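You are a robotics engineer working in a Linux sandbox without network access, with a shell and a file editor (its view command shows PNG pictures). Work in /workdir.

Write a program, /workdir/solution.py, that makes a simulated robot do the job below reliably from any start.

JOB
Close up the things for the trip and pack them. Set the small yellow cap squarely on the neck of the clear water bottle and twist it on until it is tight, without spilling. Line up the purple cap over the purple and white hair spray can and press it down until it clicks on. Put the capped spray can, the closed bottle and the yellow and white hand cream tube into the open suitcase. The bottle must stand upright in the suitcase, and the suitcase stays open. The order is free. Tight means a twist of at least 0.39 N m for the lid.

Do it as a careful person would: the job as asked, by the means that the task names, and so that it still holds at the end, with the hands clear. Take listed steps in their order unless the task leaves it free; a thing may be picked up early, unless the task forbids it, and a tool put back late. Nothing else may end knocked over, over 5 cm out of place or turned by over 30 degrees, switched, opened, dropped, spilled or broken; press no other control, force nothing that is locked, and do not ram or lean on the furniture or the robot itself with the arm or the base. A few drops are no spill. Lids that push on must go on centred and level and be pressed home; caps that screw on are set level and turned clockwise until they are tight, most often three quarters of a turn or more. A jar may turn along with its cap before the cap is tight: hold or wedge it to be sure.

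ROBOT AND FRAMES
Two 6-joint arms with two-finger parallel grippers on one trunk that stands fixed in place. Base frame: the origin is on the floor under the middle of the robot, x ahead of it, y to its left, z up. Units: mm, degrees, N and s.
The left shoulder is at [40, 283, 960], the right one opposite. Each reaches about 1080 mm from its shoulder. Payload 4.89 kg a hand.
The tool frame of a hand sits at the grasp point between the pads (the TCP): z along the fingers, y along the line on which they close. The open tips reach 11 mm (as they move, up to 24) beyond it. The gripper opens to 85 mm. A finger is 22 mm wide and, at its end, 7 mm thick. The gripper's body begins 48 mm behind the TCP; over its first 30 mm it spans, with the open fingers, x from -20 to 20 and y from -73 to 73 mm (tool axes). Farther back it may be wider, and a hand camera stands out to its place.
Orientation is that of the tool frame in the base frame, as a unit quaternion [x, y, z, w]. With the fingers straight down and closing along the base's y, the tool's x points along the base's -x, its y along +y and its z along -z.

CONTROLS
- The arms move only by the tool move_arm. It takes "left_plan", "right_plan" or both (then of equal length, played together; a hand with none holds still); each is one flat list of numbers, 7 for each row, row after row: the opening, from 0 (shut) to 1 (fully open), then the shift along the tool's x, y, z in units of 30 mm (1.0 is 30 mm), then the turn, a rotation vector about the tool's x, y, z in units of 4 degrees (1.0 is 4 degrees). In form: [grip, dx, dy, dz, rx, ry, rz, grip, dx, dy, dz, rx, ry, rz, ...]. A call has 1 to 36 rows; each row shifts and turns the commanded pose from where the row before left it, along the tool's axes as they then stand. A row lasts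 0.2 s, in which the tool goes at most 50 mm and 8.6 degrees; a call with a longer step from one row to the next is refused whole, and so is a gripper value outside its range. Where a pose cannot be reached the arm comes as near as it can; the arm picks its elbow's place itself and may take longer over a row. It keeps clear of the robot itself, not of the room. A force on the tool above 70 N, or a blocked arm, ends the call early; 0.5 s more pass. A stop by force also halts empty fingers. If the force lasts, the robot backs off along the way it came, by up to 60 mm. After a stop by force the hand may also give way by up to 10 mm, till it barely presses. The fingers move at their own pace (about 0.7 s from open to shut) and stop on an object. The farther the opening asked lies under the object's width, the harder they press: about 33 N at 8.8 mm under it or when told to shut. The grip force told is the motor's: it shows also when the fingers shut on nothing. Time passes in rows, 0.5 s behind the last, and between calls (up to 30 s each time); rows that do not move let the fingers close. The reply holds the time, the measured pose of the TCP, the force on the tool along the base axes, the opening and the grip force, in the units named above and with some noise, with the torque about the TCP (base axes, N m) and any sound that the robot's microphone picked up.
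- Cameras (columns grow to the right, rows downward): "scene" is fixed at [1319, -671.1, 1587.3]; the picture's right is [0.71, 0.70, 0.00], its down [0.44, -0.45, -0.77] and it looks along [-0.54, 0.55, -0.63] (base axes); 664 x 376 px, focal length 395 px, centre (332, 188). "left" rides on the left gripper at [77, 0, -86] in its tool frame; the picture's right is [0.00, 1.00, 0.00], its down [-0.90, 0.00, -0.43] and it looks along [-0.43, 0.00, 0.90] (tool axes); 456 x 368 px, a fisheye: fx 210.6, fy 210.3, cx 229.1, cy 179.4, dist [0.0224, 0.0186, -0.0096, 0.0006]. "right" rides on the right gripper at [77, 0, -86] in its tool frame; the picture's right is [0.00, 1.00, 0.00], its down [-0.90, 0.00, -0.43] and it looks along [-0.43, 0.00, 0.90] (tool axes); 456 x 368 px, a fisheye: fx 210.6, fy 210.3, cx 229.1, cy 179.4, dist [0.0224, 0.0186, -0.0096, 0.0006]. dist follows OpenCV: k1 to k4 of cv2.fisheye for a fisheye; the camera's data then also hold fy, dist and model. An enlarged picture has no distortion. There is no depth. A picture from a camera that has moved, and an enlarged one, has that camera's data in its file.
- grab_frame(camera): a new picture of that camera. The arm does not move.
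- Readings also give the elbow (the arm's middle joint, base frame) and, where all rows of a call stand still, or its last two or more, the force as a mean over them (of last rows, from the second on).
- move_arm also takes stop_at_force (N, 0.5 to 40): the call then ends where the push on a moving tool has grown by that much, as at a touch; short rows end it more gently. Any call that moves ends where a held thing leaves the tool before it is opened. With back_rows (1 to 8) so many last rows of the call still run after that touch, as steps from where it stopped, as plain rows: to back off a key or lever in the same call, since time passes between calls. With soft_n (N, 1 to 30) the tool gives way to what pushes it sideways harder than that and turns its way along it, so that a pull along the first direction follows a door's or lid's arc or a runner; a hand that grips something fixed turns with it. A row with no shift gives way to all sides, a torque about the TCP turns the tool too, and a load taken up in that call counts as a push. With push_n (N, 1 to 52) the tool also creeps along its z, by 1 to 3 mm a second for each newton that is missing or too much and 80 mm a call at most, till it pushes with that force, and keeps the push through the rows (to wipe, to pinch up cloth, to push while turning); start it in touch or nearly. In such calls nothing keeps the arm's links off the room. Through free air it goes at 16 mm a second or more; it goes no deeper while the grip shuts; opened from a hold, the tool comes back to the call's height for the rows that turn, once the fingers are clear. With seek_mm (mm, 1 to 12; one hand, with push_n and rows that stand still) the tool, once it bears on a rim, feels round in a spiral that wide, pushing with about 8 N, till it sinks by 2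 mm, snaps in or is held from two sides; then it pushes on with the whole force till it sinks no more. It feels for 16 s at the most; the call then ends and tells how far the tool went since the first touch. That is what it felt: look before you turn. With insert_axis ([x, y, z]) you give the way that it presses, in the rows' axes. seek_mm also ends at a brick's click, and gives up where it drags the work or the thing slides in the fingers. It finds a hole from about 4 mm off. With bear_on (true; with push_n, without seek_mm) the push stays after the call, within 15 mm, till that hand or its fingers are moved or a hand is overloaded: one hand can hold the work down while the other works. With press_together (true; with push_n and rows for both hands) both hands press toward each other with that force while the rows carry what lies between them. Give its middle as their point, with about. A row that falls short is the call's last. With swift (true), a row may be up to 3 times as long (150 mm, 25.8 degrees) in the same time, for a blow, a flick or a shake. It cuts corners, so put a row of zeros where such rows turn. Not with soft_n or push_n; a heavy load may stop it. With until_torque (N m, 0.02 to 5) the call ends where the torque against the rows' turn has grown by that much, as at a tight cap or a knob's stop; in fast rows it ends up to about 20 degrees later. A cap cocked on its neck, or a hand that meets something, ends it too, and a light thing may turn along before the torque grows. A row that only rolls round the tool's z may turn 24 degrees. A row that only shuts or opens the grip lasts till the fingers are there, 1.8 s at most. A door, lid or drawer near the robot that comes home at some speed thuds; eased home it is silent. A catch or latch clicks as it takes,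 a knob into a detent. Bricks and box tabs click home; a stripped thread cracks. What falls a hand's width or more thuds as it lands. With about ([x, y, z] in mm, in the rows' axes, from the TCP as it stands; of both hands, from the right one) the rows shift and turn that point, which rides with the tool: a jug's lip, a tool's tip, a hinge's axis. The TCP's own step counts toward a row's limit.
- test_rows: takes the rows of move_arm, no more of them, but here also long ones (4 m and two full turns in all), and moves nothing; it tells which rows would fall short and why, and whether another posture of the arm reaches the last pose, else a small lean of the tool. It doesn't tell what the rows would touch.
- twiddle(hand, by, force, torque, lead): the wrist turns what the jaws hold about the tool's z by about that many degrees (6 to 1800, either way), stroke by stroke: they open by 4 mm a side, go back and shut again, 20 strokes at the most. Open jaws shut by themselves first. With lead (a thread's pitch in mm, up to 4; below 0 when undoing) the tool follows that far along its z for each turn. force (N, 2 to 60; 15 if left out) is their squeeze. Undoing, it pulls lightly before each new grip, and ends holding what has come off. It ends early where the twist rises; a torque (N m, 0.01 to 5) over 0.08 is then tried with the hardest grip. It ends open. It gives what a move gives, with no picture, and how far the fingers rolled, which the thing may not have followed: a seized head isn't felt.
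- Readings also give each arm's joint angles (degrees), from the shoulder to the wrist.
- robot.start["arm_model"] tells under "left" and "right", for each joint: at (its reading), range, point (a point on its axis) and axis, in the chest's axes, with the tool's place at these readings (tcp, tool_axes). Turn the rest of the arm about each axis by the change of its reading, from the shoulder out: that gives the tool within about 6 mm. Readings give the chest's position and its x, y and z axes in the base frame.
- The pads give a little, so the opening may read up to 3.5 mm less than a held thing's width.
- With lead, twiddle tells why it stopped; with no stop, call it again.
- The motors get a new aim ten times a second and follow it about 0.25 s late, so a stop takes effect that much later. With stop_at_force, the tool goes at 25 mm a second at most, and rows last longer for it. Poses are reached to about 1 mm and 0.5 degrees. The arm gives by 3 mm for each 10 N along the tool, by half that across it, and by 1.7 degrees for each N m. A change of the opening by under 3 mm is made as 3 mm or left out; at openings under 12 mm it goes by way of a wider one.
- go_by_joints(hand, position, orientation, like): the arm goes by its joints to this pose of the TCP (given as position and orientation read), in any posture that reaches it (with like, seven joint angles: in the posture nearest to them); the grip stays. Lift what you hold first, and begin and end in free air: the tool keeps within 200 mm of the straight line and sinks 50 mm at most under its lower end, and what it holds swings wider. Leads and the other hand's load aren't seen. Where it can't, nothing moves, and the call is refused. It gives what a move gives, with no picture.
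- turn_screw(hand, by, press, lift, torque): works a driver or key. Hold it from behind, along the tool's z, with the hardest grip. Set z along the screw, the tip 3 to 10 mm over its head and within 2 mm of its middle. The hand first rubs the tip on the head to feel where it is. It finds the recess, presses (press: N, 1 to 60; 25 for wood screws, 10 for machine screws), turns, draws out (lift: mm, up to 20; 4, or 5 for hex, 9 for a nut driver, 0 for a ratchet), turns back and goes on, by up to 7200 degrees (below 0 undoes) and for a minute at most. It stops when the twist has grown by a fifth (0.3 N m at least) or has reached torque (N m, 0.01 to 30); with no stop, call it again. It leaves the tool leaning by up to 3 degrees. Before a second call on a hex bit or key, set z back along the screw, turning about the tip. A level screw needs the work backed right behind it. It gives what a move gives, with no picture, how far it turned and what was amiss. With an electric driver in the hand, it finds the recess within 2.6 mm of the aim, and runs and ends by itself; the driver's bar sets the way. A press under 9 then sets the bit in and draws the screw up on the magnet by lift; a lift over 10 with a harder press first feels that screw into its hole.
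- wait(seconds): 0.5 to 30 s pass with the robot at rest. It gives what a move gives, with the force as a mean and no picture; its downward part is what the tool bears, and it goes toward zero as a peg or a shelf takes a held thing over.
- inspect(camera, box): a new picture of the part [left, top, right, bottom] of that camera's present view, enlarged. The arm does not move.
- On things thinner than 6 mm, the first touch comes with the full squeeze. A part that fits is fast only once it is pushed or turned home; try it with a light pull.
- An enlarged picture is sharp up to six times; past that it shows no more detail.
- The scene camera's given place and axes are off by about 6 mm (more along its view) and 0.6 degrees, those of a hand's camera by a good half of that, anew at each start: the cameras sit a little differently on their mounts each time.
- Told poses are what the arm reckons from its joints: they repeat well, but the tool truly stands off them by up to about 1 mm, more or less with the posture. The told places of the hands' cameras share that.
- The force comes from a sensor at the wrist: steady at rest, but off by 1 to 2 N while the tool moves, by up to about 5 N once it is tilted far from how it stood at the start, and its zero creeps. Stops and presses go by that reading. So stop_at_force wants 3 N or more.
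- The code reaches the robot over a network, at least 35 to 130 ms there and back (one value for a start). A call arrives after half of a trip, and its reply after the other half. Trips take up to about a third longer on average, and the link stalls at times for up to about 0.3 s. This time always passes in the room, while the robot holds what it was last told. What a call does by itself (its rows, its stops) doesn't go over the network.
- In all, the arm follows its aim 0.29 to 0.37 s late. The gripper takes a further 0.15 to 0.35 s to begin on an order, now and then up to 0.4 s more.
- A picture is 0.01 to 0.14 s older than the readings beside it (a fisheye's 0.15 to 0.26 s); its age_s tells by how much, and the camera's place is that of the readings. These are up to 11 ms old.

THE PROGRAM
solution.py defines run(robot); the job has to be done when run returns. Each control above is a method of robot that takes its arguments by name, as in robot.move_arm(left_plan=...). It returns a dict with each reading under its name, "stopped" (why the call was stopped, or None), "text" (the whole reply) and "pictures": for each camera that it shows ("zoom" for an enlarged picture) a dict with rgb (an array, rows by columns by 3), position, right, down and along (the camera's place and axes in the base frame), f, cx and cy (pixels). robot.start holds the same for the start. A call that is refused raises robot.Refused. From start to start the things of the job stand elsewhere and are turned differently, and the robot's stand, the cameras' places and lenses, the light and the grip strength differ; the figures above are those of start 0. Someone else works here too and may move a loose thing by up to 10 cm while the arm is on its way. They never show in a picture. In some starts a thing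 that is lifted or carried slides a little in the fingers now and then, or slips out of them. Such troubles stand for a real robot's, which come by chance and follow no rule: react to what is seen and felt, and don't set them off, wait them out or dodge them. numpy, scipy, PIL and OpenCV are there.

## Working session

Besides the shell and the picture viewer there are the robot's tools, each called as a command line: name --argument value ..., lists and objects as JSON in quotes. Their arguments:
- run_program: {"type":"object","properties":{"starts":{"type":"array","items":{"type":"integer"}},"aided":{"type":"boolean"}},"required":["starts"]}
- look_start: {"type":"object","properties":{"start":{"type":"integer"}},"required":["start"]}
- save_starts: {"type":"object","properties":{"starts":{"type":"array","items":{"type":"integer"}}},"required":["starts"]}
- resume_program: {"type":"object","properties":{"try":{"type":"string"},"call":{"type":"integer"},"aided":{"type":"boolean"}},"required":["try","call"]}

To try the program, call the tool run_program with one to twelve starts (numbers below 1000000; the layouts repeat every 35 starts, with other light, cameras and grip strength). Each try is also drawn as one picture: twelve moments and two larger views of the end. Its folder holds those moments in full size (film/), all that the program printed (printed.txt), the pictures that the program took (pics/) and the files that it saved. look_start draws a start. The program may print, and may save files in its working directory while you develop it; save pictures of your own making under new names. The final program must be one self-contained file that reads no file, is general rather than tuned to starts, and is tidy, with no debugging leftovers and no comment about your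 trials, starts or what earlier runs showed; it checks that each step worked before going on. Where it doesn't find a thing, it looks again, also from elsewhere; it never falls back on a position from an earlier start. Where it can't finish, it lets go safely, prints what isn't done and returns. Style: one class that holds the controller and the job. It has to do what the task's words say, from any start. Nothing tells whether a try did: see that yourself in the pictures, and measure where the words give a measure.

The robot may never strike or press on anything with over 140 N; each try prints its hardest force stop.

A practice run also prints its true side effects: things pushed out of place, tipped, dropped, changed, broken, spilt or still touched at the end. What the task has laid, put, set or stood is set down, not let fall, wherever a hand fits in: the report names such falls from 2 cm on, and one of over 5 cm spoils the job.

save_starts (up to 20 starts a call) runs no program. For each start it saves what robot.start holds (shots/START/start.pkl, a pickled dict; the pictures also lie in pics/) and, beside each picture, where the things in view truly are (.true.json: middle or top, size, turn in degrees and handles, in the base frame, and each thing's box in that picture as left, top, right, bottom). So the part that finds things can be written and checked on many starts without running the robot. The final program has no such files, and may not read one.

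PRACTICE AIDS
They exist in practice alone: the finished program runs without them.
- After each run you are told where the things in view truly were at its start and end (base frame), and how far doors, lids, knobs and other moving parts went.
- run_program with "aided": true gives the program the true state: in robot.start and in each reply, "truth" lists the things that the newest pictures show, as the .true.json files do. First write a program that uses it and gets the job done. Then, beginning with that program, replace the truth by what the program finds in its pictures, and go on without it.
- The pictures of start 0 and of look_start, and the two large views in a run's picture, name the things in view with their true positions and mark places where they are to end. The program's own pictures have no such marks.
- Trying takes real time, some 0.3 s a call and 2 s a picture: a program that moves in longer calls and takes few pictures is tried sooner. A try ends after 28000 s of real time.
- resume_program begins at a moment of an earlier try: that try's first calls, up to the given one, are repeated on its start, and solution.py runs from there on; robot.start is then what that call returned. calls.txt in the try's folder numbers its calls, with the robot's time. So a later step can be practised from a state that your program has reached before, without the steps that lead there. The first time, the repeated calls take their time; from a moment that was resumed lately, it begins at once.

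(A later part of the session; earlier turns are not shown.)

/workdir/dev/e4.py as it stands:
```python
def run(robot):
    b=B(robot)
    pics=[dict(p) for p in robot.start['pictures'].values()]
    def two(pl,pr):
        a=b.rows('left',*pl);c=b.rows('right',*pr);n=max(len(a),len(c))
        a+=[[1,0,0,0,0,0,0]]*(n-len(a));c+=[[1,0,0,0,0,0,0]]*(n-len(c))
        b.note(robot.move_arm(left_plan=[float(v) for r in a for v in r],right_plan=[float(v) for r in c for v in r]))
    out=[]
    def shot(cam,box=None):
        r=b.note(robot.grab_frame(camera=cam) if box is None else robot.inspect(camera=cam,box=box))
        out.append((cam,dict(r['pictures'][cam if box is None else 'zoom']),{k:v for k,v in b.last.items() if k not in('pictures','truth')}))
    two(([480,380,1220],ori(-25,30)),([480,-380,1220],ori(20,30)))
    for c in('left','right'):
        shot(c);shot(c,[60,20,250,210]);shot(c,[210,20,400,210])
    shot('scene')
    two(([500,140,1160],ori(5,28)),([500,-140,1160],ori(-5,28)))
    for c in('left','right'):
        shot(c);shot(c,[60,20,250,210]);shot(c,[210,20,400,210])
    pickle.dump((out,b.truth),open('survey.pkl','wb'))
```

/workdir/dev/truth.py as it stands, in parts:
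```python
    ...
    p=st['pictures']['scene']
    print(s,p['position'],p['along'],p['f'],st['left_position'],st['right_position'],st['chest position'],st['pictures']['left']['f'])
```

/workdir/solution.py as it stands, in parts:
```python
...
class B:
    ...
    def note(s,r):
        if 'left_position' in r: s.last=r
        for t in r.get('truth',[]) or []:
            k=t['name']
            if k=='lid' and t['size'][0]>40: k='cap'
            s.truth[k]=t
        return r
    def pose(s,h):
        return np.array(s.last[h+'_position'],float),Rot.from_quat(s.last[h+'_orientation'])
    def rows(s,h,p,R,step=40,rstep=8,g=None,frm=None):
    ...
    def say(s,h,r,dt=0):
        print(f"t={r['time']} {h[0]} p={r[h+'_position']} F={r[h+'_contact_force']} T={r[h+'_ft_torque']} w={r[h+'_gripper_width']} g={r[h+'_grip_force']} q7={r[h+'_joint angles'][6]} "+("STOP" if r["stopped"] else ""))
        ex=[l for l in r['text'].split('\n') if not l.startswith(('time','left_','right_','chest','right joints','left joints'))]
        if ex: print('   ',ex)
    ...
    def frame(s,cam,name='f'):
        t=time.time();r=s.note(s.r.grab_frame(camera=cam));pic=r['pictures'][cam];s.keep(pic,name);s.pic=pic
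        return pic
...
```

View /workdir/view/a.png

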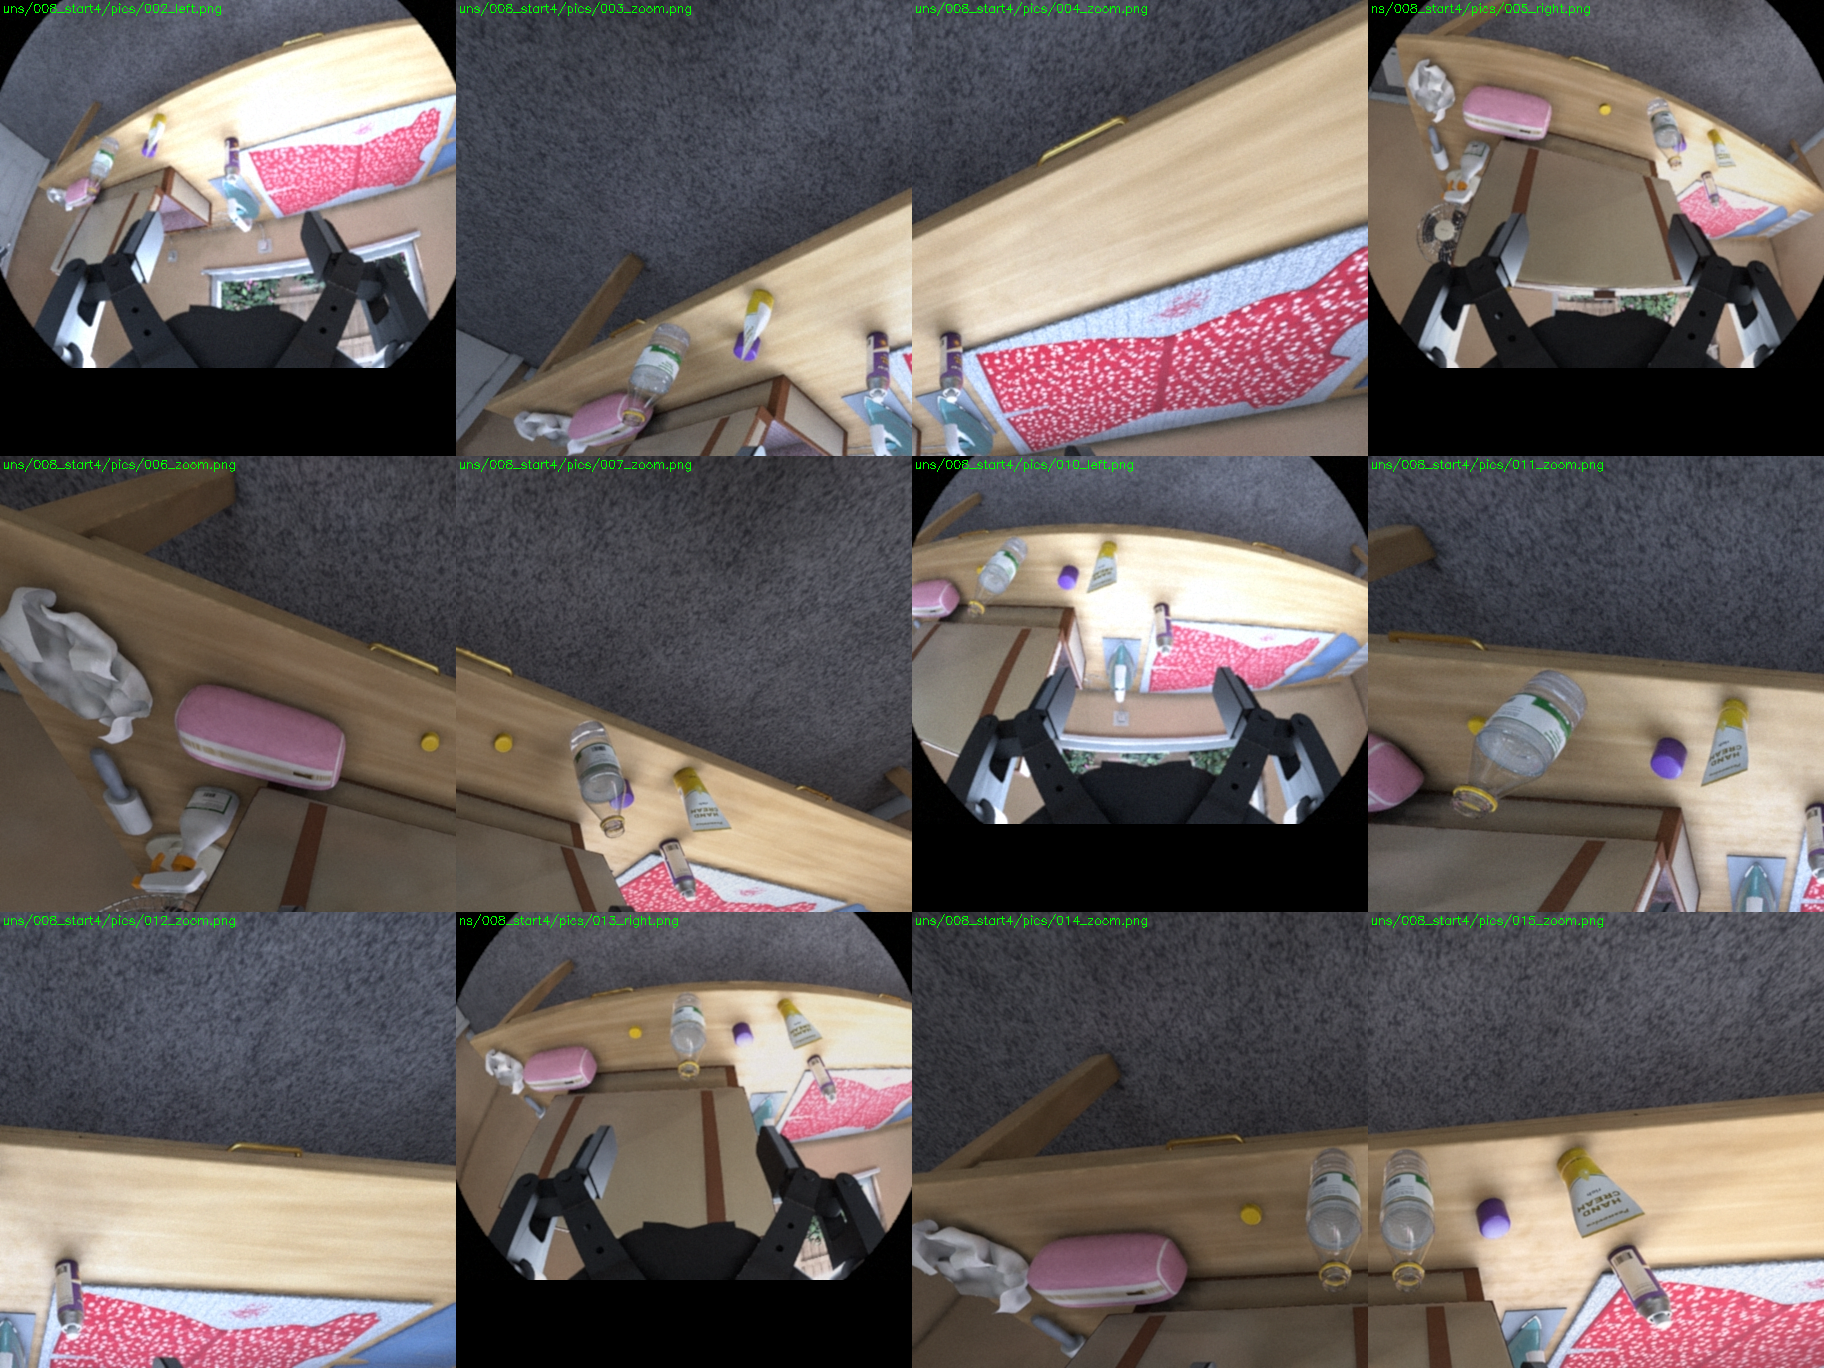

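```bash
cd /workdir
mkdir -p src
cat > src/a_head.py <<'E'
"""Close the water bottle and the spray can, then pack them and the hand cream into the suitcase.

Lengths are in mm, angles in degrees, all in the base frame.  The jaws always close along a level
line, so a pose of a hand is five numbers: x, y, z, heading and tilt.  With tilt 0 the fingers point
straight down; a positive tilt swings their tips toward the heading.
"""
import heapq
from types import SimpleNamespace as Record

import cv2
import numpy as np
from scipy.spatial.transform import Rotation

SIDE = {"left": -1, "right": 1}
UP = np.array([0.0, 0.0, 1.0])
TABLE = 780.0          # height of the table's top
MARGIN = 10.0          # least gap between an arm and anything it is not meant to touch
OPEN = 85.0            # widest opening of the jaws
BACK_OFF = 80.0        # length of the straight way in to a grasp, and out of it
TIGHT = 0.55           # twist given to the bottle's lid (N m); the job asks for 0.39

# The suitcase in its own frame: x from the hasps to the hinge, y along the hinge, z above the table.
CASE = Record(inner=np.array([159.0, 244.0]), outer=np.array([165.0, 250.0]), floor=6.0, rim=125.0,
              hinge=168.0, lid_length=340.0, lid_depth=62.0, lid_angle=102.0)

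# Each thing as a stack of cylinders (from, to, radius) along its axis, measured from its foot.
SHAPES = {
    "lid": [(0, 13, 16)],
    "cap": [(0, 43, 24)],
    "bottle": [(0, 140, 32), (140, 165, 28), (165, 190, 21), (190, 217, 16)],
    "can": [(0, 123, 24), (123, 166, 24)],
    "tube": [(0, 70, 22), (70, 140, 26)],
    "wash bag": [(0, 225, 52)],
    "iron": [(0, 250, 62)],
}
LID_ON_THREAD = 206.5  # height of the lid's lower edge on the bottle where the thread begins
NECK_TOP = 213.0
CAP_SEATED = 122.5     # height of the cap's lower edge on the can once it is home
BUTTON_TOP = 158.0

# Ways to take a thing: height of the pinch on its axis, how far the pinch lies beyond the TCP,
# its width there, and the tilts of the hand while the thing is upright.  The best come first.
GRASPS = {
    "lid": [(7.5, 17, 32, (0,)), (12, 17, 32, (25, -25))],
    "cap": [(30, 13, 48, (0,)), (30, 11, 48, (30, -30, 45))],
    "closed bottle": [(208, 9, 32, (50, 40, 60, -50, 25, 0))],
    "bottle": [(92, 5, 64, (62, 72, 55))],
    "closed can": [(108, 10, 48, (55, 62)), (143, 10, 48, (50, 40, 60, -50, 25, 0))],
    "can": [(98, 10, 48, (55, 65, -55))],
    "tube": [(116, 10, 10, (50, 40, 60, -50, 25, 0))],
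}
LYING_GRASPS = {
    "lid": [(6.5, 15, 32, (45, -45))],
    "cap": [(22, 10, 48, (50, -50))],
    "bottle": [(92, 5, 64, (62, -62, 72))],
    "can": [(85, 8, 48, (60, -60, 70))],
    "tube": [(60, 12, 42, (62, -62, 70))],
}


def wrap(angle):
    return (angle + 180.0) % 360.0 - 180.0


def unit(vector):
    return vector / (np.linalg.norm(vector, axis=-1, keepdims=True) + 1e-9)


def level(heading):
    """Level unit vectors at these headings."""
    angle = np.radians(heading)
    return np.stack([np.cos(angle), np.sin(angle), np.zeros_like(angle)], -1)


def bearing(vector):
    return np.degrees(np.arctan2(vector[..., 1], vector[..., 0]))


def tool_axes(poses):
    """The tool's x, y and z axes at these poses."""
    ahead, tilt = level(poses[..., 3]), np.radians(poses[..., 4:5])
    return (-np.cos(tilt) * ahead - np.sin(tilt) * UP, level(poses[..., 3] + 90.0),
            np.sin(tilt) * ahead - np.cos(tilt) * UP)


def shifted(poses, offset):
    moved = np.array(poses, float)
    moved[..., :3] += offset
    return moved


def backed_off(poses, distance=BACK_OFF):
    return shifted(poses, -distance * tool_axes(poses)[2])


def grid(*ranges):
    return np.stack(np.meshgrid(*ranges, indexing="ij"), -1).reshape(-1, len(ranges))


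def tip_reach(width):
    """How far the finger tips reach beyond the TCP at this opening."""
    return np.interp(width, [0, 32, 48, 60, 85], [23.5, 23.2, 21.0, 18.7, 10.5])


E
cat > src/b_motion.py <<'E'
class Packer:
    """Controller and job.  A step that goes wrong raises RuntimeError; the job then looks again."""

    def __init__(self, robot):
        self.robot = robot
        self.reading = robot.start
        self.random = np.random.default_rng(0)
        self.links = {hand: self.measure_links(hand) for hand in SIDE}
        self.pose = {hand: self.measured_pose(hand) for hand in SIDE}
        self.opening = {hand: OPEN for hand in SIDE}
        self.load = {hand: None for hand in SIDE}
        self.camera_shift = {hand: np.zeros(3) for hand in SIDE}
        self.things = {}
        self.case = None
        self.bare_table = np.zeros((0, 3))
        self.closed = set()

    # ------------------------------------------------------------------ the arms and the room

    def measure_links(self, hand):
        model = self.robot.start["arm_model"][hand]
        points, across = np.array(model["point"]), np.array(model["axis"][1])

        def span(a, b):
            step = points[b] - points[a]
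            return np.linalg.norm(step - (step @ across) * across)

        return Record(base=points[0] + self.robot.start["chest position"], upper=span(1, 3),
                      fore=span(3, 4), offset=abs((points[5] - points[0]) @ across),
                      wrist=np.linalg.norm(points[6] - points[5]),
                      tool=np.linalg.norm(model["tcp"] - points[6]),
                      limits=np.delete(model["range"], 2, axis=0))

    def measured(self, hand):
        return (np.array(self.reading[hand + "_position"], float),
                Rotation.from_quat(self.reading[hand + "_orientation"]))

    def measured_pose(self, hand):
        position, rotation = self.measured(hand)
        _, y, z = rotation.as_matrix().T
        heading = self.unwound(hand, position, bearing(y) - 90.0)
        return np.array([*position, heading, np.degrees(np.arctan2(z @ level(heading), -z[2]))])

    def facing(self, hand, positions):
        """Heading of the arm's own plane when its wrist is over these places."""
        links = self.links[hand]
        way = positions[..., :3] - links.base
        radius = np.maximum(np.hypot(way[..., 0], way[..., 1]), links.offset)
        return bearing(way) - SIDE[hand] * np.degrees(np.arcsin(links.offset / radius))

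    def unwound(self, hand, positions, headings):
        """The same headings, written so that the wrist need not pass its stop between them."""
        facing = self.facing(hand, positions)
        return facing + wrap(headings - facing)

    def hand_balls(self, width):
        """Balls (x, y, z, radius) that fill the hand, in the tool frame; the first four are the pads."""
        half, tip = width / 2, tip_reach(width)
        finger = [(half + 3, tip - 11, 11), (half + 6, tip - 30, 12), (half + 12, tip - 50, 16),
                  (0.8 * half + 20, tip - 72, 20), (0.8 * half + 18, tip - 92, 20), (20, -70, 22)]
        balls = [(0, side * y, z, radius) for y, z, radius in finger for side in (-1, 1)]
        balls += [(0, 0, z, 42) for z in (-112, -145, -178, -210, -242, -266)]
        return np.array(balls + [(80, 0, -95, 21), (55, 0, -112, 18), (-48, 0, -106, 23)], float)

    def posture(self, hand, poses, width):
        """Inverse kinematics: joint angles, room left to the limits, and balls that fill hand and arm."""
        links, side = self.links[hand], SIDE[hand]
        x, y, z = tool_axes(poses)
        wrist = poses[:, :3] - links.tool * z
        facing = self.facing(hand, wrist)
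        ahead, inward = level(facing), side * level(facing + 90.0)
        stub = unit(np.cross(z, side * inward))
        way = wrist - links.wrist * stub - links.base
        out, high = (way * ahead).sum(-1), way[:, 2]
        reach = np.hypot(out, high)
        elbow = np.arccos(np.clip((reach ** 2 - links.upper ** 2 - links.fore ** 2)
                                  / (2 * links.upper * links.fore), -1, 1))
        shoulder = np.arctan2(out, high) - np.arctan2(links.fore * np.sin(elbow),
                                                      links.upper + links.fore * np.cos(elbow))
        pitch = shoulder + elbow + np.arctan2(stub[:, 2], (stub * ahead).sum(-1))
        swing = np.arccos((z * inward).sum(-1))
        roll = side * np.arctan2((np.cross(x, stub) * z).sum(-1), -(stub * x).sum(-1))
        joints = np.column_stack([side * facing, np.degrees([shoulder, elbow, pitch, swing, roll]).T])
        room = np.minimum(joints - links.limits[:, 0], links.limits[:, 1] - joints).min(1) * 2
        room = np.minimum(room, links.upper + links.fore + 3 - reach)

        knee = links.base + links.upper * (np.sin(shoulder)[:, None] * ahead + np.cos(shoulder)[:, None] * UP)
        end = links.base + out[:, None] * ahead + high[:, None] * UP
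        arm = [(end + links.offset * inward + k * stub, 46) for k in (-20, 20, 55)]
        arm += [(end + k * inward, 47) for k in (-20, 25, 75)]
        arm += [(knee + k * (end - knee), 46) for k in np.linspace(0.14, 0.86, 6)]
        arm += [(knee + k * inward, 62) for k in (0, 75, 150)]
        arm += [(links.base + k * (knee - links.base) + 138 * inward, 58) for k in np.linspace(0, 0.85, 6)]
        balls = self.hand_balls(width)
        centres = np.concatenate([self.carried(poses, balls), np.stack([c for c, _ in arm], 1)], 1)
        return joints, room, centres, np.r_[balls[:, 3], [radius for _, radius in arm]]

    def carried(self, poses, points):
        """Where points of the tool frame are at these poses."""
        return poses[:, None, :3] + points[:, :3] @ np.stack(tool_axes(poses), 1)

    def case_axes(self):
        return np.array([level(self.case.yaw), level(self.case.yaw + 90.0), UP])

    def to_case(self, points):
        return (points - self.case.centre) @ self.case_axes().T

    def in_case(self, thing):
        middle = self.to_case(thing.foot + thing.axis * self.length(thing) / 2)
        return bool((np.abs(middle[:2]) < CASE.inner).all())

    def length(self, thing):
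        return SHAPES[thing.name][-1][1]

    def gap_to_case(self, points):
        def box(local, centre, half):
            over = np.abs(local - centre) - half
            return np.linalg.norm(np.maximum(over, 0), axis=-1) + np.minimum(over.max(-1), 0)

        local = self.to_case(points)
        (deep, wide), rim = CASE.outer, CASE.rim / 2
        lean = np.radians(CASE.lid_angle - 90.0)
        lid_axes = np.array([[np.cos(lean), 0, -np.sin(lean)], [0, 1, 0], [np.sin(lean), 0, np.cos(lean)]])
        lid = np.array([CASE.lid_depth / 2, 0, CASE.lid_length / 2])
        mirrored = np.abs(local)
        return np.min([box(mirrored, (deep - 3, 0, rim), (4, wide, rim)),
                       box(mirrored, (0, wide - 3, rim), (deep, 4, rim)),
                       box(local, (-deep - 28, 160, 95), (30, 20, 14)),
                       box(local, (-deep - 28, -160, 95), (30, 20, 14)),
                       box(local, (-deep - 22, 0, 60), (24, 72, 14)),
                       box((local - (CASE.hinge, 0, CASE.rim)) @ lid_axes.T, lid, lid + (2, wide, 4))], 0)

    def gap_to_thing(self, points, thing):
        way = points - thing.foot
        along = way @ thing.axis
        aside = np.linalg.norm(way - along[..., None] * thing.axis, axis=-1)
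        return np.min([np.hypot(np.maximum(aside - radius, 0),
                                np.maximum(np.maximum(low - along, along - high), 0))
                       for low, high, radius in SHAPES[thing.name]], 0)

    def obstacles(self, *but):
        held = [load.name for load in self.load.values() if load]
        return [thing for name, thing in self.things.items() if name not in held and name not in but]

    def gap_to_room(self, points, *but):
        gaps = [self.gap_to_thing(points, thing) for thing in self.obstacles(*but)]
        if "iron" in self.things:
            gaps.append(self.gap_to_thing(points - 45 * UP, self.things["iron"]))
        if self.case:
            gaps.append(self.gap_to_case(points))
        return np.min(gaps, 0) if gaps else np.full(points.shape[:-1], np.inf)

    def clearance(self, hand, poses, width, load=None, target=None, other=None):
        """Least gap at each pose, to the room, the robot itself and the limits of the joints.

        The pads may touch the thing named by target; other is the other hand's (pose, opening).
        """
        poses = np.atleast_2d(poses)
        _, room, centres, radii = self.posture(hand, poses, width)
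        in_hand = len(self.hand_balls(width))
        over_table = np.where(centres[..., 0] > 430, centres[..., 2] - TABLE, centres[..., 0] - 200) - radii
        gaps = [room, over_table[:, 6:].min(1), over_table[:, :6].min(1) + MARGIN + 2]
        own = np.linalg.norm(centres[:, :in_hand, None] - centres[:, None, in_hand + 6:], axis=-1)
        gaps.append((own - radii[:in_hand, None] - radii[in_hand + 6:]).min((1, 2)))
        if target in self.things and not load:
            gaps.append((self.gap_to_thing(centres[:, 6:in_hand], self.things[target])
                         - radii[6:in_hand]).min(1) + MARGIN - 2)
        if load:
            centres = np.concatenate([centres, self.carried(poses, load.balls)], 1)
            radii = np.r_[radii, load.balls[:, 3]]
        gaps.append((self.gap_to_room(centres, target, load and load.name) - radii).min(1))
        mate = self.mate(hand)
        pose, opening = other or (self.pose[mate], self.opening[mate])
        _, _, theirs, their_radii = self.posture(mate, pose[None], opening)
        squares = (centres ** 2).sum(-1)[..., None] + (theirs[0] ** 2).sum(-1) - 2 * centres @ theirs[0].T
        gaps.append((np.sqrt(np.maximum(squares, 0)) - radii[:, None] - their_radii).min((1, 2)) - MARGIN)
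        return np.min(gaps, 0)

    def mate(self, hand):
        return "left" if hand == "right" else "right"

    # ------------------------------------------------------------------ moving

    def between(self, start, goal):
        change = goal - start
        count = 2 + int(max(np.linalg.norm(change[:3]) / 15, np.abs(change[3:]).max() / 6))
        return np.linspace(start, goal, count)

    def route(self, hand, start, goal, width, load=None, target=None):
        """Corner poses of a free way from start to goal, or None.  Empty hands keep high."""
        nodes = [start, goal]
        for end in (start, goal):
            toward_base = unit((self.links[hand].base - end[:3]) * (1, 1, 0))
            for rise in (40, 90, 140, 200, 270, 350):
                nodes += [shifted(end, rise * UP + back * toward_base) for back in (0, 70, 180)]
        for share in self.random.uniform(0, 1, 70):
            node = shifted(start + share * (goal - start), self.random.uniform((-220, -220, 0), (90, 220, 260)))
            node[3] += self.random.uniform(-30, 30)
            nodes.append(node)
        nodes = np.array(nodes)
        gaps = self.clearance(hand, nodes, width, load, target)
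        if gaps[1] < 0:
            return None
        usable = np.r_[True, True, gaps[2:] >= MARGIN]
        nodes, gaps = nodes[usable], gaps[usable]

        change = nodes[:, None] - nodes
        across = np.hypot(change[..., 0], change[..., 1]) + 1.5 * np.abs(change[..., 3:]).sum(-1)
        low = np.clip((TABLE + 270 - np.minimum(nodes[:, None, 2], nodes[:, 2])) / 50, 0, 3)
        cost = np.hypot(across * (1 + (0 if load else low)), change[..., 2]) + 25
        queue, done = [(0.0, 0.0, True, [0])], set()
        for _ in range(1500):
            if not queue:
                break
            estimate, spent, checked, path = heapq.heappop(queue)
            last = path[-1]
            if last in done:
                continue
            if not checked:
                poses = self.between(nodes[path[-2]], nodes[last])
                along = self.clearance(hand, poses, width, load, target)
                jump = np.abs(np.diff(self.posture(hand, poses, width)[0], axis=0)).max()
                if along.min() >= min(MARGIN, gaps[path[-2]] - 2, gaps[last] - 2) and jump < 40:
                    tightness = 4.0 * np.maximum(30 - along, 0).sum()
                    heapq.heappush(queue, (estimate + tightness, spent + tightness, True, path))
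                continue
            if last == 1:
                return nodes[path[1:]]
            done.add(last)
            for following in set(range(len(nodes))) - done:
                total = spent + cost[last, following]
                left = np.linalg.norm(change[following, 1, :3])
                heapq.heappush(queue, (total + left, total, False, path + [following]))
        return None

    def send(self, hand, rows, **options):
        """Play rows of (shift in mm, turn in degrees); tells why the arm stopped early, if it did."""
        heard = ""
        for first in range(0, len(rows), 36):
            plan = [float(value) for row in rows[first:first + 36]
                    for value in (self.opening[hand] / OPEN, *np.divide(row, (30, 30, 30, 4, 4, 4)))]
            self.reading = self.robot.move_arm(**{hand + "_plan": plan}, **options)
            heard += self.reading["text"]
            if self.reading["stopped"]:
                break
        self.pose[hand] = self.measured_pose(hand)
        return Record(stopped=self.reading["stopped"], text=heard)

    def rows_through(self, hand, poses):
        position, rotation = self.measured(hand)
        rows = []
        for pose in poses:
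            following = Rotation.from_matrix(np.column_stack(tool_axes(pose)))
            rows.append([*rotation.inv().apply(pose[:3] - position),
                         *(rotation.inv() * following).as_rotvec(degrees=True)])
            position, rotation = pose[:3], following
        return rows

    def move(self, hand, corners, pace=None):
        """Go through these poses in straight lines, easing in and out of each; pace is in mm a row."""
        pace = pace or (26 if self.load[hand] else 44)
        poses, start = [], self.pose[hand]
        for goal in np.atleast_2d(corners):
            change = goal - start
            rolling = abs(start[4]) + abs(goal[4]) < 1 and np.linalg.norm(change[:3]) < 2
            rows = max(np.linalg.norm(change[:3]) / pace, np.hypot(*change[3:]) / (18 if rolling else 7))
            ramp = 4 if self.load[hand] else 2
            count = int(np.ceil(rows + min(ramp - 1, rows)))
            steps = np.minimum(np.minimum(np.arange(count) + 1, count - np.arange(count)), ramp)
            poses += list(start + np.cumsum(steps)[:, None] / steps.sum() * change)
            start = goal
        stopped = self.send(hand, self.rows_through(hand, poses)).stopped
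        if stopped:
            raise RuntimeError(f"the {hand} arm stopped: {stopped}")
        if np.abs(self.pose[hand] - start).max() > 6:
            raise RuntimeError(f"the {hand} arm fell short")
        self.pose[hand] = np.array(start)

    def travel(self, hand, goal, target=None):
        for _ in range(3):
            corners = self.route(hand, self.pose[hand], goal, self.opening[hand], self.load[hand], target)
            if corners is not None:
                return self.move(hand, corners)
        raise RuntimeError(f"no free way for the {hand} arm")

    def settle(self, hand, goal):
        """Come to a pose within a fraction of a millimetre."""
        self.move(hand, goal, pace=15)
        for _ in range(3):
            if np.linalg.norm(self.measured(hand)[0] - goal[:3]) < 0.45:
                break
            self.move(hand, goal)

    def lower(self, hand, distance, force=4.0, pace=2.0):
        """Go straight down until something bears; tells whether something did."""
        count = int(np.ceil(distance / pace))
        step = self.measured(hand)[1].inv().apply(-UP * distance / count)
        result = self.send(hand, [[*step, 0, 0, 0]] * count, stop_at_force=force)
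        if result.stopped and "as much as was asked" not in result.stopped:
            raise RuntimeError(f"the {hand} arm stopped: {result.stopped}")
        return result

    def set_jaws(self, hand, width):
        """Ask for an opening; tells the opening reached."""
        pose = self.pose[hand]
        self.opening[hand] = float(np.clip(width, 0, OPEN))
        self.send(hand, [[0] * 6])
        self.pose[hand] = pose
        return self.reading[hand + "_gripper_width"]

    def rest_pose(self, hand):
        return np.array([470.0, -SIDE[hand] * 400.0, TABLE + 420, SIDE[hand] * 22.0, 28.0])

    def rest(self, hand):
        if np.abs(self.pose[hand] - self.rest_pose(hand)).max() > 5:
            self.travel(hand, self.rest_pose(hand))

E
```

```text
(no output)
```

```bash
cd /workdir; cat > src/d_skills.py <<'E'
    # ------------------------------------------------------------------ choosing grasps

    def upright(self, thing):
        return thing.axis[2] > 0.9

    def grasps(self, thing):
        if self.upright(thing):
            ways = GRASPS[("closed " if thing.name in self.closed else "") + thing.name]
        else:
            ways = LYING_GRASPS[thing.name]
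        return [Record(name=thing.name, height=height, depth=depth, width=width, tilt=tilt,
                       opening=min(OPEN, max(width + 30, 56)))
                for height, depth, width, tilts in ways for tilt in tilts]

    def as_load(self, grasp):
        """The held thing as balls in the tool frame."""
        lean = np.radians(grasp.tilt)
        axis = np.array([-np.sin(lean), 0, -np.cos(lean)])
        balls = [(*((0, 0, grasp.depth) + (height - grasp.height) * axis), 1.1 * radius)
                 for low, high, radius in SHAPES[grasp.name]
                 for height in np.arange(low + min(radius, high - low) / 2, high, 0.8 * radius)]
        return Record(name=grasp.name, grasp=grasp, balls=np.array(balls))

    def grasp_poses(self, hand, grasp, feet, headings, axis=UP):
        """Poses that hold a thing with its foot at these places, one for each foot and heading."""
        feet, headings = np.atleast_2d(feet), np.atleast_1d(headings).astype(float)
        pinch = np.repeat(feet + grasp.height * axis, len(headings), axis=0)
        headings = self.unwound(hand, pinch, np.tile(headings, len(feet)))
        pitch = np.degrees(np.arctan2(level(headings) @ axis, axis[2]))
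        poses = np.column_stack([pinch, headings, wrap(grasp.tilt - pitch)])
        return backed_off(poses, grasp.depth)

    def pick_headings(self, thing):
        if not self.upright(thing):
            return bearing(thing.axis) + np.array([0.0, 180.0])
        if thing.name == "tube":
            return thing.yaw + np.array([0.0, 180.0, -14.0, 14.0, 166.0, 194.0])
        return np.arange(-180.0, 180.0, 12.0)

    def ranked(self, hand, poses, gaps, least, liking=0.0):
        """The poses with enough room, the roomiest and least twisted first."""
        merit = np.minimum(gaps, 35) - 0.04 * np.abs(poses[:, 3] - self.facing(hand, poses)) + liking
        order = np.argsort(-merit)
        return poses[order[gaps[order] >= least]]

    def pick_poses(self, hand, thing, grasp, least=MARGIN, other=None):
        poses = self.grasp_poses(hand, grasp, thing.foot, self.pick_headings(thing), thing.axis)
        gaps = [self.clearance(hand, backed_off(poses, back), grasp.opening, None, thing.name, other)
                for back in (0, BACK_OFF / 2, BACK_OFF)]
        gaps.append(self.clearance(hand, shifted(poses, 30 * UP), grasp.width, self.as_load(grasp), None, other))
        askew = np.abs(wrap(2 * (poses[:, 3] - thing.yaw))) / 6 if thing.name == "tube" else 0.0
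        gaps = np.where(np.abs(poses[:, 4]) <= 75, np.min(gaps, 0), -1)
        return self.ranked(hand, poses, gaps, least, -askew)

    def place_poses(self, hand, grasp, spots, least=MARGIN, rise=30.0):
        poses = self.grasp_poses(hand, grasp, spots, np.arange(-180.0, 180.0, 12.0))
        for height in (0, rise):
            poses = poses[self.posture(hand, shifted(poses, height * UP), grasp.width)[1] >= least]
        if not len(poses):
            return poses
        load, let_go = self.as_load(grasp), Record(name=grasp.name, balls=np.zeros((0, 4)))
        gaps = np.full(len(poses), np.inf)
        for height, back, held in ((0, 0, load), (0, BACK_OFF, let_go), (0, BACK_OFF / 2, let_go),
                                   (rise / 2, 0, load), (rise, 0, load)):
            gaps = np.minimum(gaps, self.clearance(hand, shifted(backed_off(poses, back), height * UP),
                                                   grasp.opening, held))
            poses, gaps = poses[gaps >= least], gaps[gaps >= least]
            if not len(poses):
                return poses
        return self.ranked(hand, poses, gaps, least, -0.02 * poses[:, 1])

    def foot_at(self, grasp, pose):
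        """Where the foot of a thing held upright in this way is."""
        return backed_off(pose, -grasp.depth)[:3] - grasp.height * UP

    def case_spots(self, thing):
        half = CASE.inner - max(radius for _, _, radius in SHAPES[thing.name]) - 26
        spots = grid(np.linspace(-half[0], half[0], 9), np.linspace(-half[1], half[1], 11), [CASE.floor])
        return self.case.centre + spots @ self.case_axes()

    def table_spots(self, thing, near):
        """Bare places on the table with room for the thing, the nearest first."""
        radius = max(radius for _, _, radius in SHAPES[thing.name])
        gaps = np.min([self.gap_to_room(self.bare_table + height * UP, thing.name) for height in (10, 90)], 0)
        outside = (np.abs(self.to_case(self.bare_table)[:, :2]) > CASE.outer).any(1)
        spots = self.bare_table[outside & (gaps > radius + 35)]
        return spots[np.argsort(np.linalg.norm(spots - near, axis=1))]

    def supposing(self, thing, foot, yaw, test):
        """What test answers with the thing standing there."""
        self.things[thing.name] = Record(name=thing.name, foot=foot, axis=UP, yaw=yaw)
        try:
            return test(self.things[thing.name])
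        finally:
            self.things[thing.name] = thing

    def joined(self, hand, grasp, picks, places):
        """A plan from one of the best pick poses to one of the best place poses, or None."""
        for pick, place in zip(list(picks[:1]) * 2 + list(picks[1:3]), places[::max(1, len(places) // 12)]):
            if self.route(hand, shifted(pick, 30 * UP), shifted(place, 30 * UP), grasp.width,
                          self.as_load(grasp)) is not None:
                return Record(hand=hand, grasp=grasp, pick=pick, place=place)
        return None

    def plan_packing(self, thing, leasts=(24, 16, MARGIN), known=None):
        """One hand's way to take the thing into the suitcase, or None.  known keeps the place poses."""
        known = {} if known is None else known
        for least in leasts:
            for grasp in self.grasps(thing):
                for hand in ("right", "left"):
                    key = (hand, grasp.height, grasp.tilt, least)
                    if key in known and not len(known[key]):
                        continue
                    picks = self.pick_poses(hand, thing, grasp, least)
                    if len(picks) and key not in known:
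                        known[key] = self.place_poses(hand, grasp, self.case_spots(thing), least, CASE.rim + 30)
                    plan = len(picks) and self.joined(hand, grasp, picks, known[key])
                    if plan:
                        return plan
        return None

    def plan_shift(self, thing, wanted, near=None):
        """A way to stand the thing on a place of the table that wanted accepts, or None."""
        sliding = thing.name == "bottle" and thing.name not in self.closed and self.upright(thing)
        spots = self.table_spots(thing, thing.foot if near is None else near)[:90]
        verdicts = {}
        for least in (20, MARGIN):
            ways = [(hand, grasp, self.pick_poses(hand, thing, grasp, least))
                    for grasp in self.grasps(thing) for hand in SIDE]
            ways = [way for way in ways if len(way[2])][:5]
            for index, spot in enumerate(spots):
                for hand, grasp, picks in ways:
                    if verdicts.get((index, 0)) is False and thing.name != "tube":
                        break
                    for place in self.place_poses(hand, grasp, spot, least)[:4]:
                        key = (index, round(place[3]) % 180 if thing.name == "tube" else 0)
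                        if key not in verdicts:
                            verdicts[key] = bool(self.supposing(thing, spot, place[3], wanted))
                        if not verdicts[key]:
                            continue
                        plan = (self.slid if sliding else self.joined)(hand, grasp, picks, [place])
                        if plan:
                            return plan
        return None

    def slid(self, hand, grasp, picks, places):
        """Like joined, but straight and just over the table, so that the open bottle cannot fall."""
        for pick in picks[:6]:
            poses = shifted(self.between(pick, places[0]), 4 * UP)
            if self.clearance(hand, poses, grasp.width, self.as_load(grasp)).min() >= MARGIN:
                return Record(hand=hand, grasp=grasp, pick=pick, place=places[0], sliding=True)
        return None

    # ------------------------------------------------------------------ taking and setting down

    def close_in(self, hand, thing, grasp, pose):
        """Bring the open jaws round the thing, looking at it once more on the way."""
        self.set_jaws(hand, grasp.opening)
        self.travel(hand, backed_off(pose))
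        yaw = thing.yaw
        self.sight(hand, thing)
        heading = pose[3] + wrap(2 * (thing.yaw - yaw)) / 2
        pose = self.grasp_poses(hand, grasp, thing.foot, heading, thing.axis)[0]
        if self.clearance(hand, self.between(backed_off(pose), pose), grasp.opening, None, thing.name).min() < 3:
            raise RuntimeError(f"no room to take the {thing.name}")
        self.move(hand, [backed_off(pose, BACK_OFF - 10), pose], pace=16)

    def clasp(self, hand, grasp):
        width = self.set_jaws(hand, 0)
        if not max(grasp.width - 9, 1.5) < width < grasp.width + 9:
            raise RuntimeError(f"the jaws missed the {grasp.name}")
        self.load[hand] = self.as_load(grasp)

    def check_hold(self, hand):
        grasp = self.load[hand].grasp
        if self.reading[hand + "_gripper_width"] < max(grasp.width - 12, 1.0):
            raise RuntimeError(f"the {grasp.name} slipped out")

    def let_go(self, hand):
        """Open the jaws and draw them off the thing."""
        grasp, self.load[hand] = self.load[hand].grasp, None
        self.set_jaws(hand, grasp.opening)
        self.move(hand, backed_off(self.pose[hand]), pace=18)

    def carry_out(self, thing, plan):
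        hand, grasp = plan.hand, plan.grasp
        self.close_in(hand, thing, grasp, plan.pick)
        self.clasp(hand, grasp)
        rise = 4 if hasattr(plan, "sliding") else 30
        self.move(hand, shifted(self.pose[hand], rise * UP), pace=8)
        self.check_hold(hand)
        if hasattr(plan, "sliding"):
            self.move(hand, shifted(plan.place, rise * UP), pace=10)
        else:
            self.travel(hand, shifted(plan.place, rise * UP))
        self.check_hold(hand)
        if not self.lower(hand, rise + 15).stopped:
            raise RuntimeError(f"found nothing to stand the {thing.name} on")
        thing.foot, thing.axis, thing.yaw = self.foot_at(grasp, plan.place), UP, plan.place[3]
        self.let_go(hand)
        self.sight(hand, thing)
        self.rest(hand)

    def shift(self, thing, wanted, near=None):
        plan = self.plan_shift(thing, wanted, near)
        if plan is None:
            raise RuntimeError(f"found no way to move the {thing.name} to a better place")
        print(f"moving the {thing.name} to a better place")
        self.carry_out(thing, plan)

    # ------------------------------------------------------------------ putting caps on

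    def half_turn(self, hand, pose, width, load, target, other):
        """A pose half a turn from this one with a free sweep between them, or None."""
        for turn in sorted((180, -180), key=lambda turn: abs(pose[3] + turn - self.facing(hand, pose))):
            poses = self.between(pose, pose + (0, 0, 0, turn, 0))
            if (abs(poses[-1, 3] - self.facing(hand, pose)) < 170
                    and self.clearance(hand, poses, width, load, target, other).min() >= MARGIN + 4):
                return poses[-1]
        return None

    def plan_fetch(self, hand, cover, other=None):
        """How to take a cap from straight above: the grasp, its pose and two opposite looks; or None."""
        if not self.upright(cover):
            return None
        grasp = self.grasps(cover)[0]
        for pose in self.pick_poses(hand, cover, grasp, MARGIN + 2, other)[:10]:
            for rise in (BACK_OFF, 130, 180, 240):
                hover = shifted(pose, rise * UP)
                opposite = self.half_turn(hand, hover, grasp.opening, None, None, other)
                way_down = self.between(hover, pose)
                if (opposite is not None and
                        self.clearance(hand, way_down, grasp.opening, None, cover.name, other).min() >= MARGIN):
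                    return Record(hand=hand, grasp=grasp, pose=pose, hover=hover, opposite=opposite)
        return None

    def fetch(self, cover, plan):
        """Take a cap centred in the jaws; tells how far its lower edge lies under the TCP."""
        hand, grasp = plan.hand, plan.grasp
        self.set_jaws(hand, grasp.opening)
        self.travel(hand, plan.opposite)
        self.pinpoint(hand, cover, plan.hover)
        pose = self.grasp_poses(hand, grasp, cover.foot, plan.pose[3])[0]
        self.move(hand, [[*pose[:2], *plan.hover[2:]], shifted(pose, 45 * UP)])
        place = cover.foot
        if self.sight(hand, cover) > 4:
            raise RuntimeError(f"the {cover.name} has been moved")
        cover.foot = place
        self.settle(hand, pose)
        self.clasp(hand, grasp)
        overhang = self.measured(hand)[0][2] - TABLE
        self.move(hand, shifted(self.pose[hand], 45 * UP), pace=12)
        self.check_hold(hand)
        return overhang

    def plan_approach(self, hand, body, cover, seat, top, other=None, sweep=0.0):
        """How to come down on the body with the cap in hand, with two opposite looks first; or None.

        seat and top are the heights of the cap's edge when home and of the body's highest part;
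        sweep is the turn about the tool that must be free once the cap is down.
        """
        grasp = self.grasps(Record(name=cover, axis=UP))[0]
        load = self.as_load(grasp)
        facing = self.facing(hand, body.foot)
        headings = facing + (np.array([sweep / 2]) if sweep else np.array([80.0, -80, 30, -30, 130, -130]))
        for pose in self.grasp_poses(hand, grasp, body.foot + seat * UP, headings):
            turned = self.between(pose, pose - (0, 0, 0, sweep, 0))
            if self.clearance(hand, turned, grasp.opening, load, body.name, other).min() < MARGIN + 2:
                continue
            for gap in (50, 35):
                hover = shifted(pose, (top - seat + gap) * UP)
                opposite = self.half_turn(hand, hover, grasp.width, load, body.name, other)
                if opposite is not None:
                    return Record(hand=hand, hover=hover, opposite=opposite)
        return None

    def line_up(self, body, plan, height):
        """Bring the held cap exactly over the body, with the TCP at this height."""
        self.travel(plan.hand, plan.opposite)
        self.check_hold(plan.hand)
        self.pinpoint(plan.hand, body, plan.hover)
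        self.settle(plan.hand, np.array([*body.foot[:2], height, plan.hover[3], 0.0]))
        self.check_hold(plan.hand)

    def plan_screwing(self, bottle):
        """A hold for the left hand that leaves the right one room to fetch the lid and turn it."""
        if not self.upright(bottle):
            return None
        far = (self.rest_pose("left"), OPEN)
        if not self.plan_approach("right", bottle, "lid", LID_ON_THREAD, NECK_TOP, far, 320):
            return None
        for grasp in self.grasps(bottle):
            for pose in self.pick_poses("left", bottle, grasp, MARGIN + 4)[:4]:
                other = (pose, grasp.width)
                approach = self.plan_approach("right", bottle, "lid", LID_ON_THREAD, NECK_TOP, other, 320)
                fetch = approach and self.plan_fetch("right", self.things["lid"], other)
                if fetch:
                    return Record(grasp=grasp, hold=pose, fetch=fetch, approach=approach)
        return None

    def twist(self):
        """The twist with which the right hand turns clockwise."""
        return self.reading["right_ft_torque"][2]

    def roll_room(self):
        return self.links["right"].limits[5, 1] - 8 - self.reading["right_joint angles"][6]

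    def regrip(self, turn):
        """Let go of the lid, turn back and take it anew."""
        pose = self.pose["right"]
        self.set_jaws("right", 46)
        self.settle("right", pose + (0, 0, 0, turn, 0))
        if self.set_jaws("right", 0) < 26:
            raise RuntimeError("lost the lid on the bottle")

    def screw_down(self):
        """Turn the lid clockwise until it is tight; tells how far it turned."""
        zero, turned = self.twist(), 0.0
        while self.twist() - zero < 0.25:
            if turned > 1200:
                raise RuntimeError("the lid turns without getting tight")
            if self.roll_room() < 40:
                self.regrip(280)
            start = self.reading["right_joint angles"][6]
            self.send("right", [[0, 0, 0, 0, 0, 8]] * int(min(self.roll_room() - 8, 280) // 8),
                      push_n=10, until_torque=0.25)
            turned += self.reading["right_joint angles"][6] - start
        for _ in range(25):
            if self.twist() - zero >= TIGHT:
                return turned
            if self.roll_room() < 4:
                self.regrip(120)
            self.send("right", [[0, 0, 0, 0, 0, 3], [0] * 6], push_n=20)
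        raise RuntimeError("the lid does not get tight")

    def close_bottle(self):
        bottle, lid = self.things["bottle"], self.things["lid"]
        plan = self.plan_screwing(bottle)
        if plan is None:
            shift = self.plan_shift(lid, lambda _: self.plan_screwing(bottle)) if self.can_screw(bottle) else None
            if shift:
                return self.carry_out(lid, shift)
            return self.shift(bottle, self.plan_screwing)
        self.close_in("left", bottle, plan.grasp, plan.hold)
        self.clasp("left", plan.grasp)
        self.load["left"].balls = np.zeros((0, 4))
        self.load["left"].name = None
        overhang = self.fetch(lid, plan.fetch)
        self.line_up(bottle, plan.approach, TABLE + NECK_TOP + overhang + 6)
        self.lower("right", 20, force=5)
        edge = self.pose["right"][2] - overhang - TABLE
        print("lid rests at", edge)
        if abs(edge - LID_ON_THREAD) > 3:
            raise RuntimeError("the lid does not sit on the neck")
        turned = self.screw_down()
        print(f"lid tight after {turned:.0f} degrees, twist {self.twist():.2f} N m", self.pose["right"][2] - overhang - TABLE)
        self.closed.add("bottle")
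        del self.things["lid"]
        self.let_go("right")
        self.rest("right")
        self.let_go("left")
        self.rest("left")

    def can_screw(self, bottle):
        lid = self.things["lid"]
        return self.supposing(lid, np.array([500.0, -300.0, TABLE]), 0.0, lambda _: self.plan_screwing(bottle))

    def plan_capping(self, can):
        for hand in SIDE:
            approach = self.upright(can) and self.plan_approach(hand, can, "cap", CAP_SEATED, BUTTON_TOP)
            fetch = approach and self.plan_fetch(hand, self.things["cap"])
            if fetch:
                return Record(hand=hand, fetch=fetch, approach=approach)
        return None

    def press_home(self, hand, travel, force):
        """Push down until the cap snaps on or the force is reached; tells whether it snapped."""
        return "snap" in self.lower(hand, travel, force, pace=1.5).text

    def cap_can(self):
        can, cap = self.things["can"], self.things["cap"]
        plan = self.plan_capping(can)
        if plan is None:
            if any(self.plan_fetch(hand, cap) for hand in SIDE):
                return self.shift(can, self.plan_capping)
            return self.shift(cap, lambda cap: any(self.plan_fetch(hand, cap) for hand in SIDE))
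        hand = plan.hand
        overhang = self.fetch(cap, plan.fetch)
        self.line_up(can, plan.approach, TABLE + BUTTON_TOP + overhang + 5)
        self.lower(hand, BUTTON_TOP - CAP_SEATED + 12, force=5, pace=3)
        edge = self.pose[hand][2] - overhang - TABLE
        print("cap rests at", edge)
        if edge > CAP_SEATED + 7:
            raise RuntimeError("the cap does not go over the can")
        snapped = self.press_home(hand, 8, 16)
        self.let_go(hand)
        if not snapped:
            self.set_jaws(hand, 12)
            self.move(hand, [*self.pose[hand][:2], TABLE + CAP_SEATED + self.length(cap) + 34, self.pose[hand][3], 0])
            self.lower(hand, 16)
            for force in (25, 40):
                snapped = snapped or self.press_home(hand, 20, force)
            self.move(hand, shifted(self.pose[hand], 50 * UP), pace=18)
        if not snapped:
            raise RuntimeError("the cap did not click")
        self.closed.add("can")
        del self.things["cap"]
        self.rest(hand)

    # ------------------------------------------------------------------ the job

    def pack(self, name):
        thing = self.things[name]
        plan = self.plan_packing(thing) if self.upright(thing) or name != "bottle" else None
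        if plan:
            return self.carry_out(thing, plan)
        known = {}
        front = self.case.centre * (0.7, 0, 1)
        return self.shift(thing, lambda there: self.plan_packing(there, (16,), known), front)

    def packed(self, name):
        thing = self.things[name]
        return self.in_case(thing) and (name != "bottle" or self.upright(thing))

    def open_steps(self):
        """What is left to do: (its wording, whether it can be begun, how it is done)."""
        steps = [("screw the lid on the bottle", True, self.close_bottle)] * ("bottle" not in self.closed)
        steps += [("press the cap on the can", True, self.cap_can)] * ("can" not in self.closed)
        return steps + [(f"pack the {name}", name == "tube" or name in self.closed, lambda name=name: self.pack(name))
                        for name in ("bottle", "can", "tube") if not self.packed(name)]

    def recover(self):
        for hand in ("right", "left"):
            self.pose[hand] = self.measured_pose(hand)
            self.load[hand] = None
            self.set_jaws(hand, OPEN)
            self.move(hand, backed_off(self.pose[hand], 50))
            self.rest(hand)

    def run(self):
        self.survey()
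        failures = {}
        for _ in range(30):
            steps = [step for step in self.open_steps() if step[1] and failures.get(step[0], 0) < 4]
            if not steps:
                break
            wording, _, step = min(steps, key=lambda step: failures.get(step[0], 0))
            print("next:", wording)
            try:
                step()
            except RuntimeError as trouble:
                print(f"could not {wording}: {trouble}")
                failures[wording] = failures.get(wording, 0) + 1
                self.recover()
            self.review()
        for wording, _, _ in self.open_steps():
            print("not done:", wording)


def run(robot):
    Packer(robot).run()
E
cat > dev/fake.py <<'E'
# offline planner test with a kinematic fake robot
import sys,json,pickle,time,numpy as np
src=''.join(open(f'src/{n}.py').read() for n in ['a_head','b_motion','d_skills'])
exec(compile(src,'sol','exec'))
def layout(s):
    T={}
    for c in ['scene','left','right']:
        for t in json.load(open(f'shots/{s}/pics/000_{c}.true.json'))['things']: T.setdefault(t['name'],t)
    c=np.array(T['weekend case']['top'][:2]);o=np.round(c/50)*50
    if s%35==4:o=np.array([1050,-250])
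    if s%35==7:o=np.array([1050,-200])
    if s%35==18:o=np.array([1000,-200])
    th=lambda n,xy,yaw=0,axis=UP,z=780:Record(name=n,foot=np.array([*xy[:2],z],float),axis=np.array(axis,float),yaw=yaw)
    things={'bottle':th('bottle',T['water bottle']['centre']),'can':th('can',T['hair spray can']['centre']),'tube':th('tube',T['hand cream tube']['centre'],T['hand cream tube']['yaw']),
      'lid':th('lid',o+(-360,-30)),'cap':th('cap',o+(-340,230)),'wash bag':th('wash bag',o+(-300,-392),0,(0,1,0),828),'iron':th('iron',o+(-125,330),0,(1,0,0),825)}
    return things,Record(centre=np.array([*c,780.]),yaw=T['weekend case']['yaw']),o
class Fake:
    def __init__(s,n):
        s.start=pickle.load(open(f'shots/{n}/start.pkl','rb'));s.r={k:v for k,v in s.start.items() if k!='pictures'};s.t=0
    def move_arm(s,**k):
        h='left' if 'left_plan' in k else 'right';rows=np.reshape(k[h+'_plan'],(-1,7))
        p=np.array(s.r[h+'_position']);R=Rotation.from_quat(s.r[h+'_orientation'])
        for r in rows:
            assert np.linalg.norm(r[1:4])*30<=50 and (np.linalg.norm(r[4:])*4<=8.6 or (np.linalg.norm(r[4:6])<1e-9 and abs(r[6])*4<=24)),r
            p=p+R.apply(r[1:4]*30);R=R*Rotation.from_rotvec(r[4:]*4,degrees=True)
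        s.t+=len(rows)*.2+.5
        s.r=dict(s.r);s.r[h+'_position']=p;s.r[h+'_orientation']=R.as_quat();s.r['stopped']=None
        return s.r
class Off(Packer):
    def survey(s):
        s.things,s.case,o=layout(s.n);g=grid(np.arange(o[0]-390,o[0]-100,35),np.arange(o[1]-200,o[1]+700,35),[780.]);s.bare_table=g[(g[:,0]<o[0]-230)|(g[:,1]<o[1]+420)]
        for h in SIDE:s.rest(h)
    def review(s):pass
    def sight(s,h,t):return 0
    def pinpoint(s,h,t,p):s.move(h,p)
    def clasp(s,h,g):s.opening[h]=0;s.load[h]=s.as_load(g)
    def check_hold(s,h):pass
    def lower(s,h,d,force=4,pace=2):
        s.move(h,shifted(s.pose[h],-UP*(12.5 if d==20 else d-15 if d in(45,19) else 40 if d>40 else 0)));return Record(stopped='x',text='snap')
    def screw_down(s):return 0
    def carry_out(s,t,p):
        s.log.append(f"{t.name}:{p.hand[0]}{p.grasp.height:.0f}/{p.grasp.tilt} h{p.pick[3]:.0f}>{p.place[3]:.0f}@{p.place[0]:.0f},{p.place[1]:.0f}");super().carry_out(t,p)
if __name__=='__main__':
    import builtins
    for n in map(int,sys.argv[1:]):
        r=Fake(n);p=Off(r);p.n=n;p.log=[];t=time.time()
        def print(*a):
            if a[0].startswith(('could','not done')):p.log.append('!!'+' '.join(map(str,a)))
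        p.run();builtins.print(n,f'cpu{time.time()-t:.0f} sim{r.t:.0f}',' | '.join(p.log),flush=True)
E
python3 dev/fake.py 0 1 4
```

```text
Traceback (most recent call last):
  File "/workdir/dev/fake.py", line 49, in <module>
    p.run();builtins.print(n,f'cpu{time.time()-t:.0f} sim{r.t:.0f}',' | '.join(p.log),flush=True)
    ~~~~~^^
  File "sol", line 862, in run
  File "/workdir/dev/fake.py", line 32, in survey
    for h in SIDE:s.rest(h)
                  ~~~~~~^^^
  File "sol", line 420, in rest
  File "sol", line 388, in travel
RuntimeError: no free way for the left arm
```

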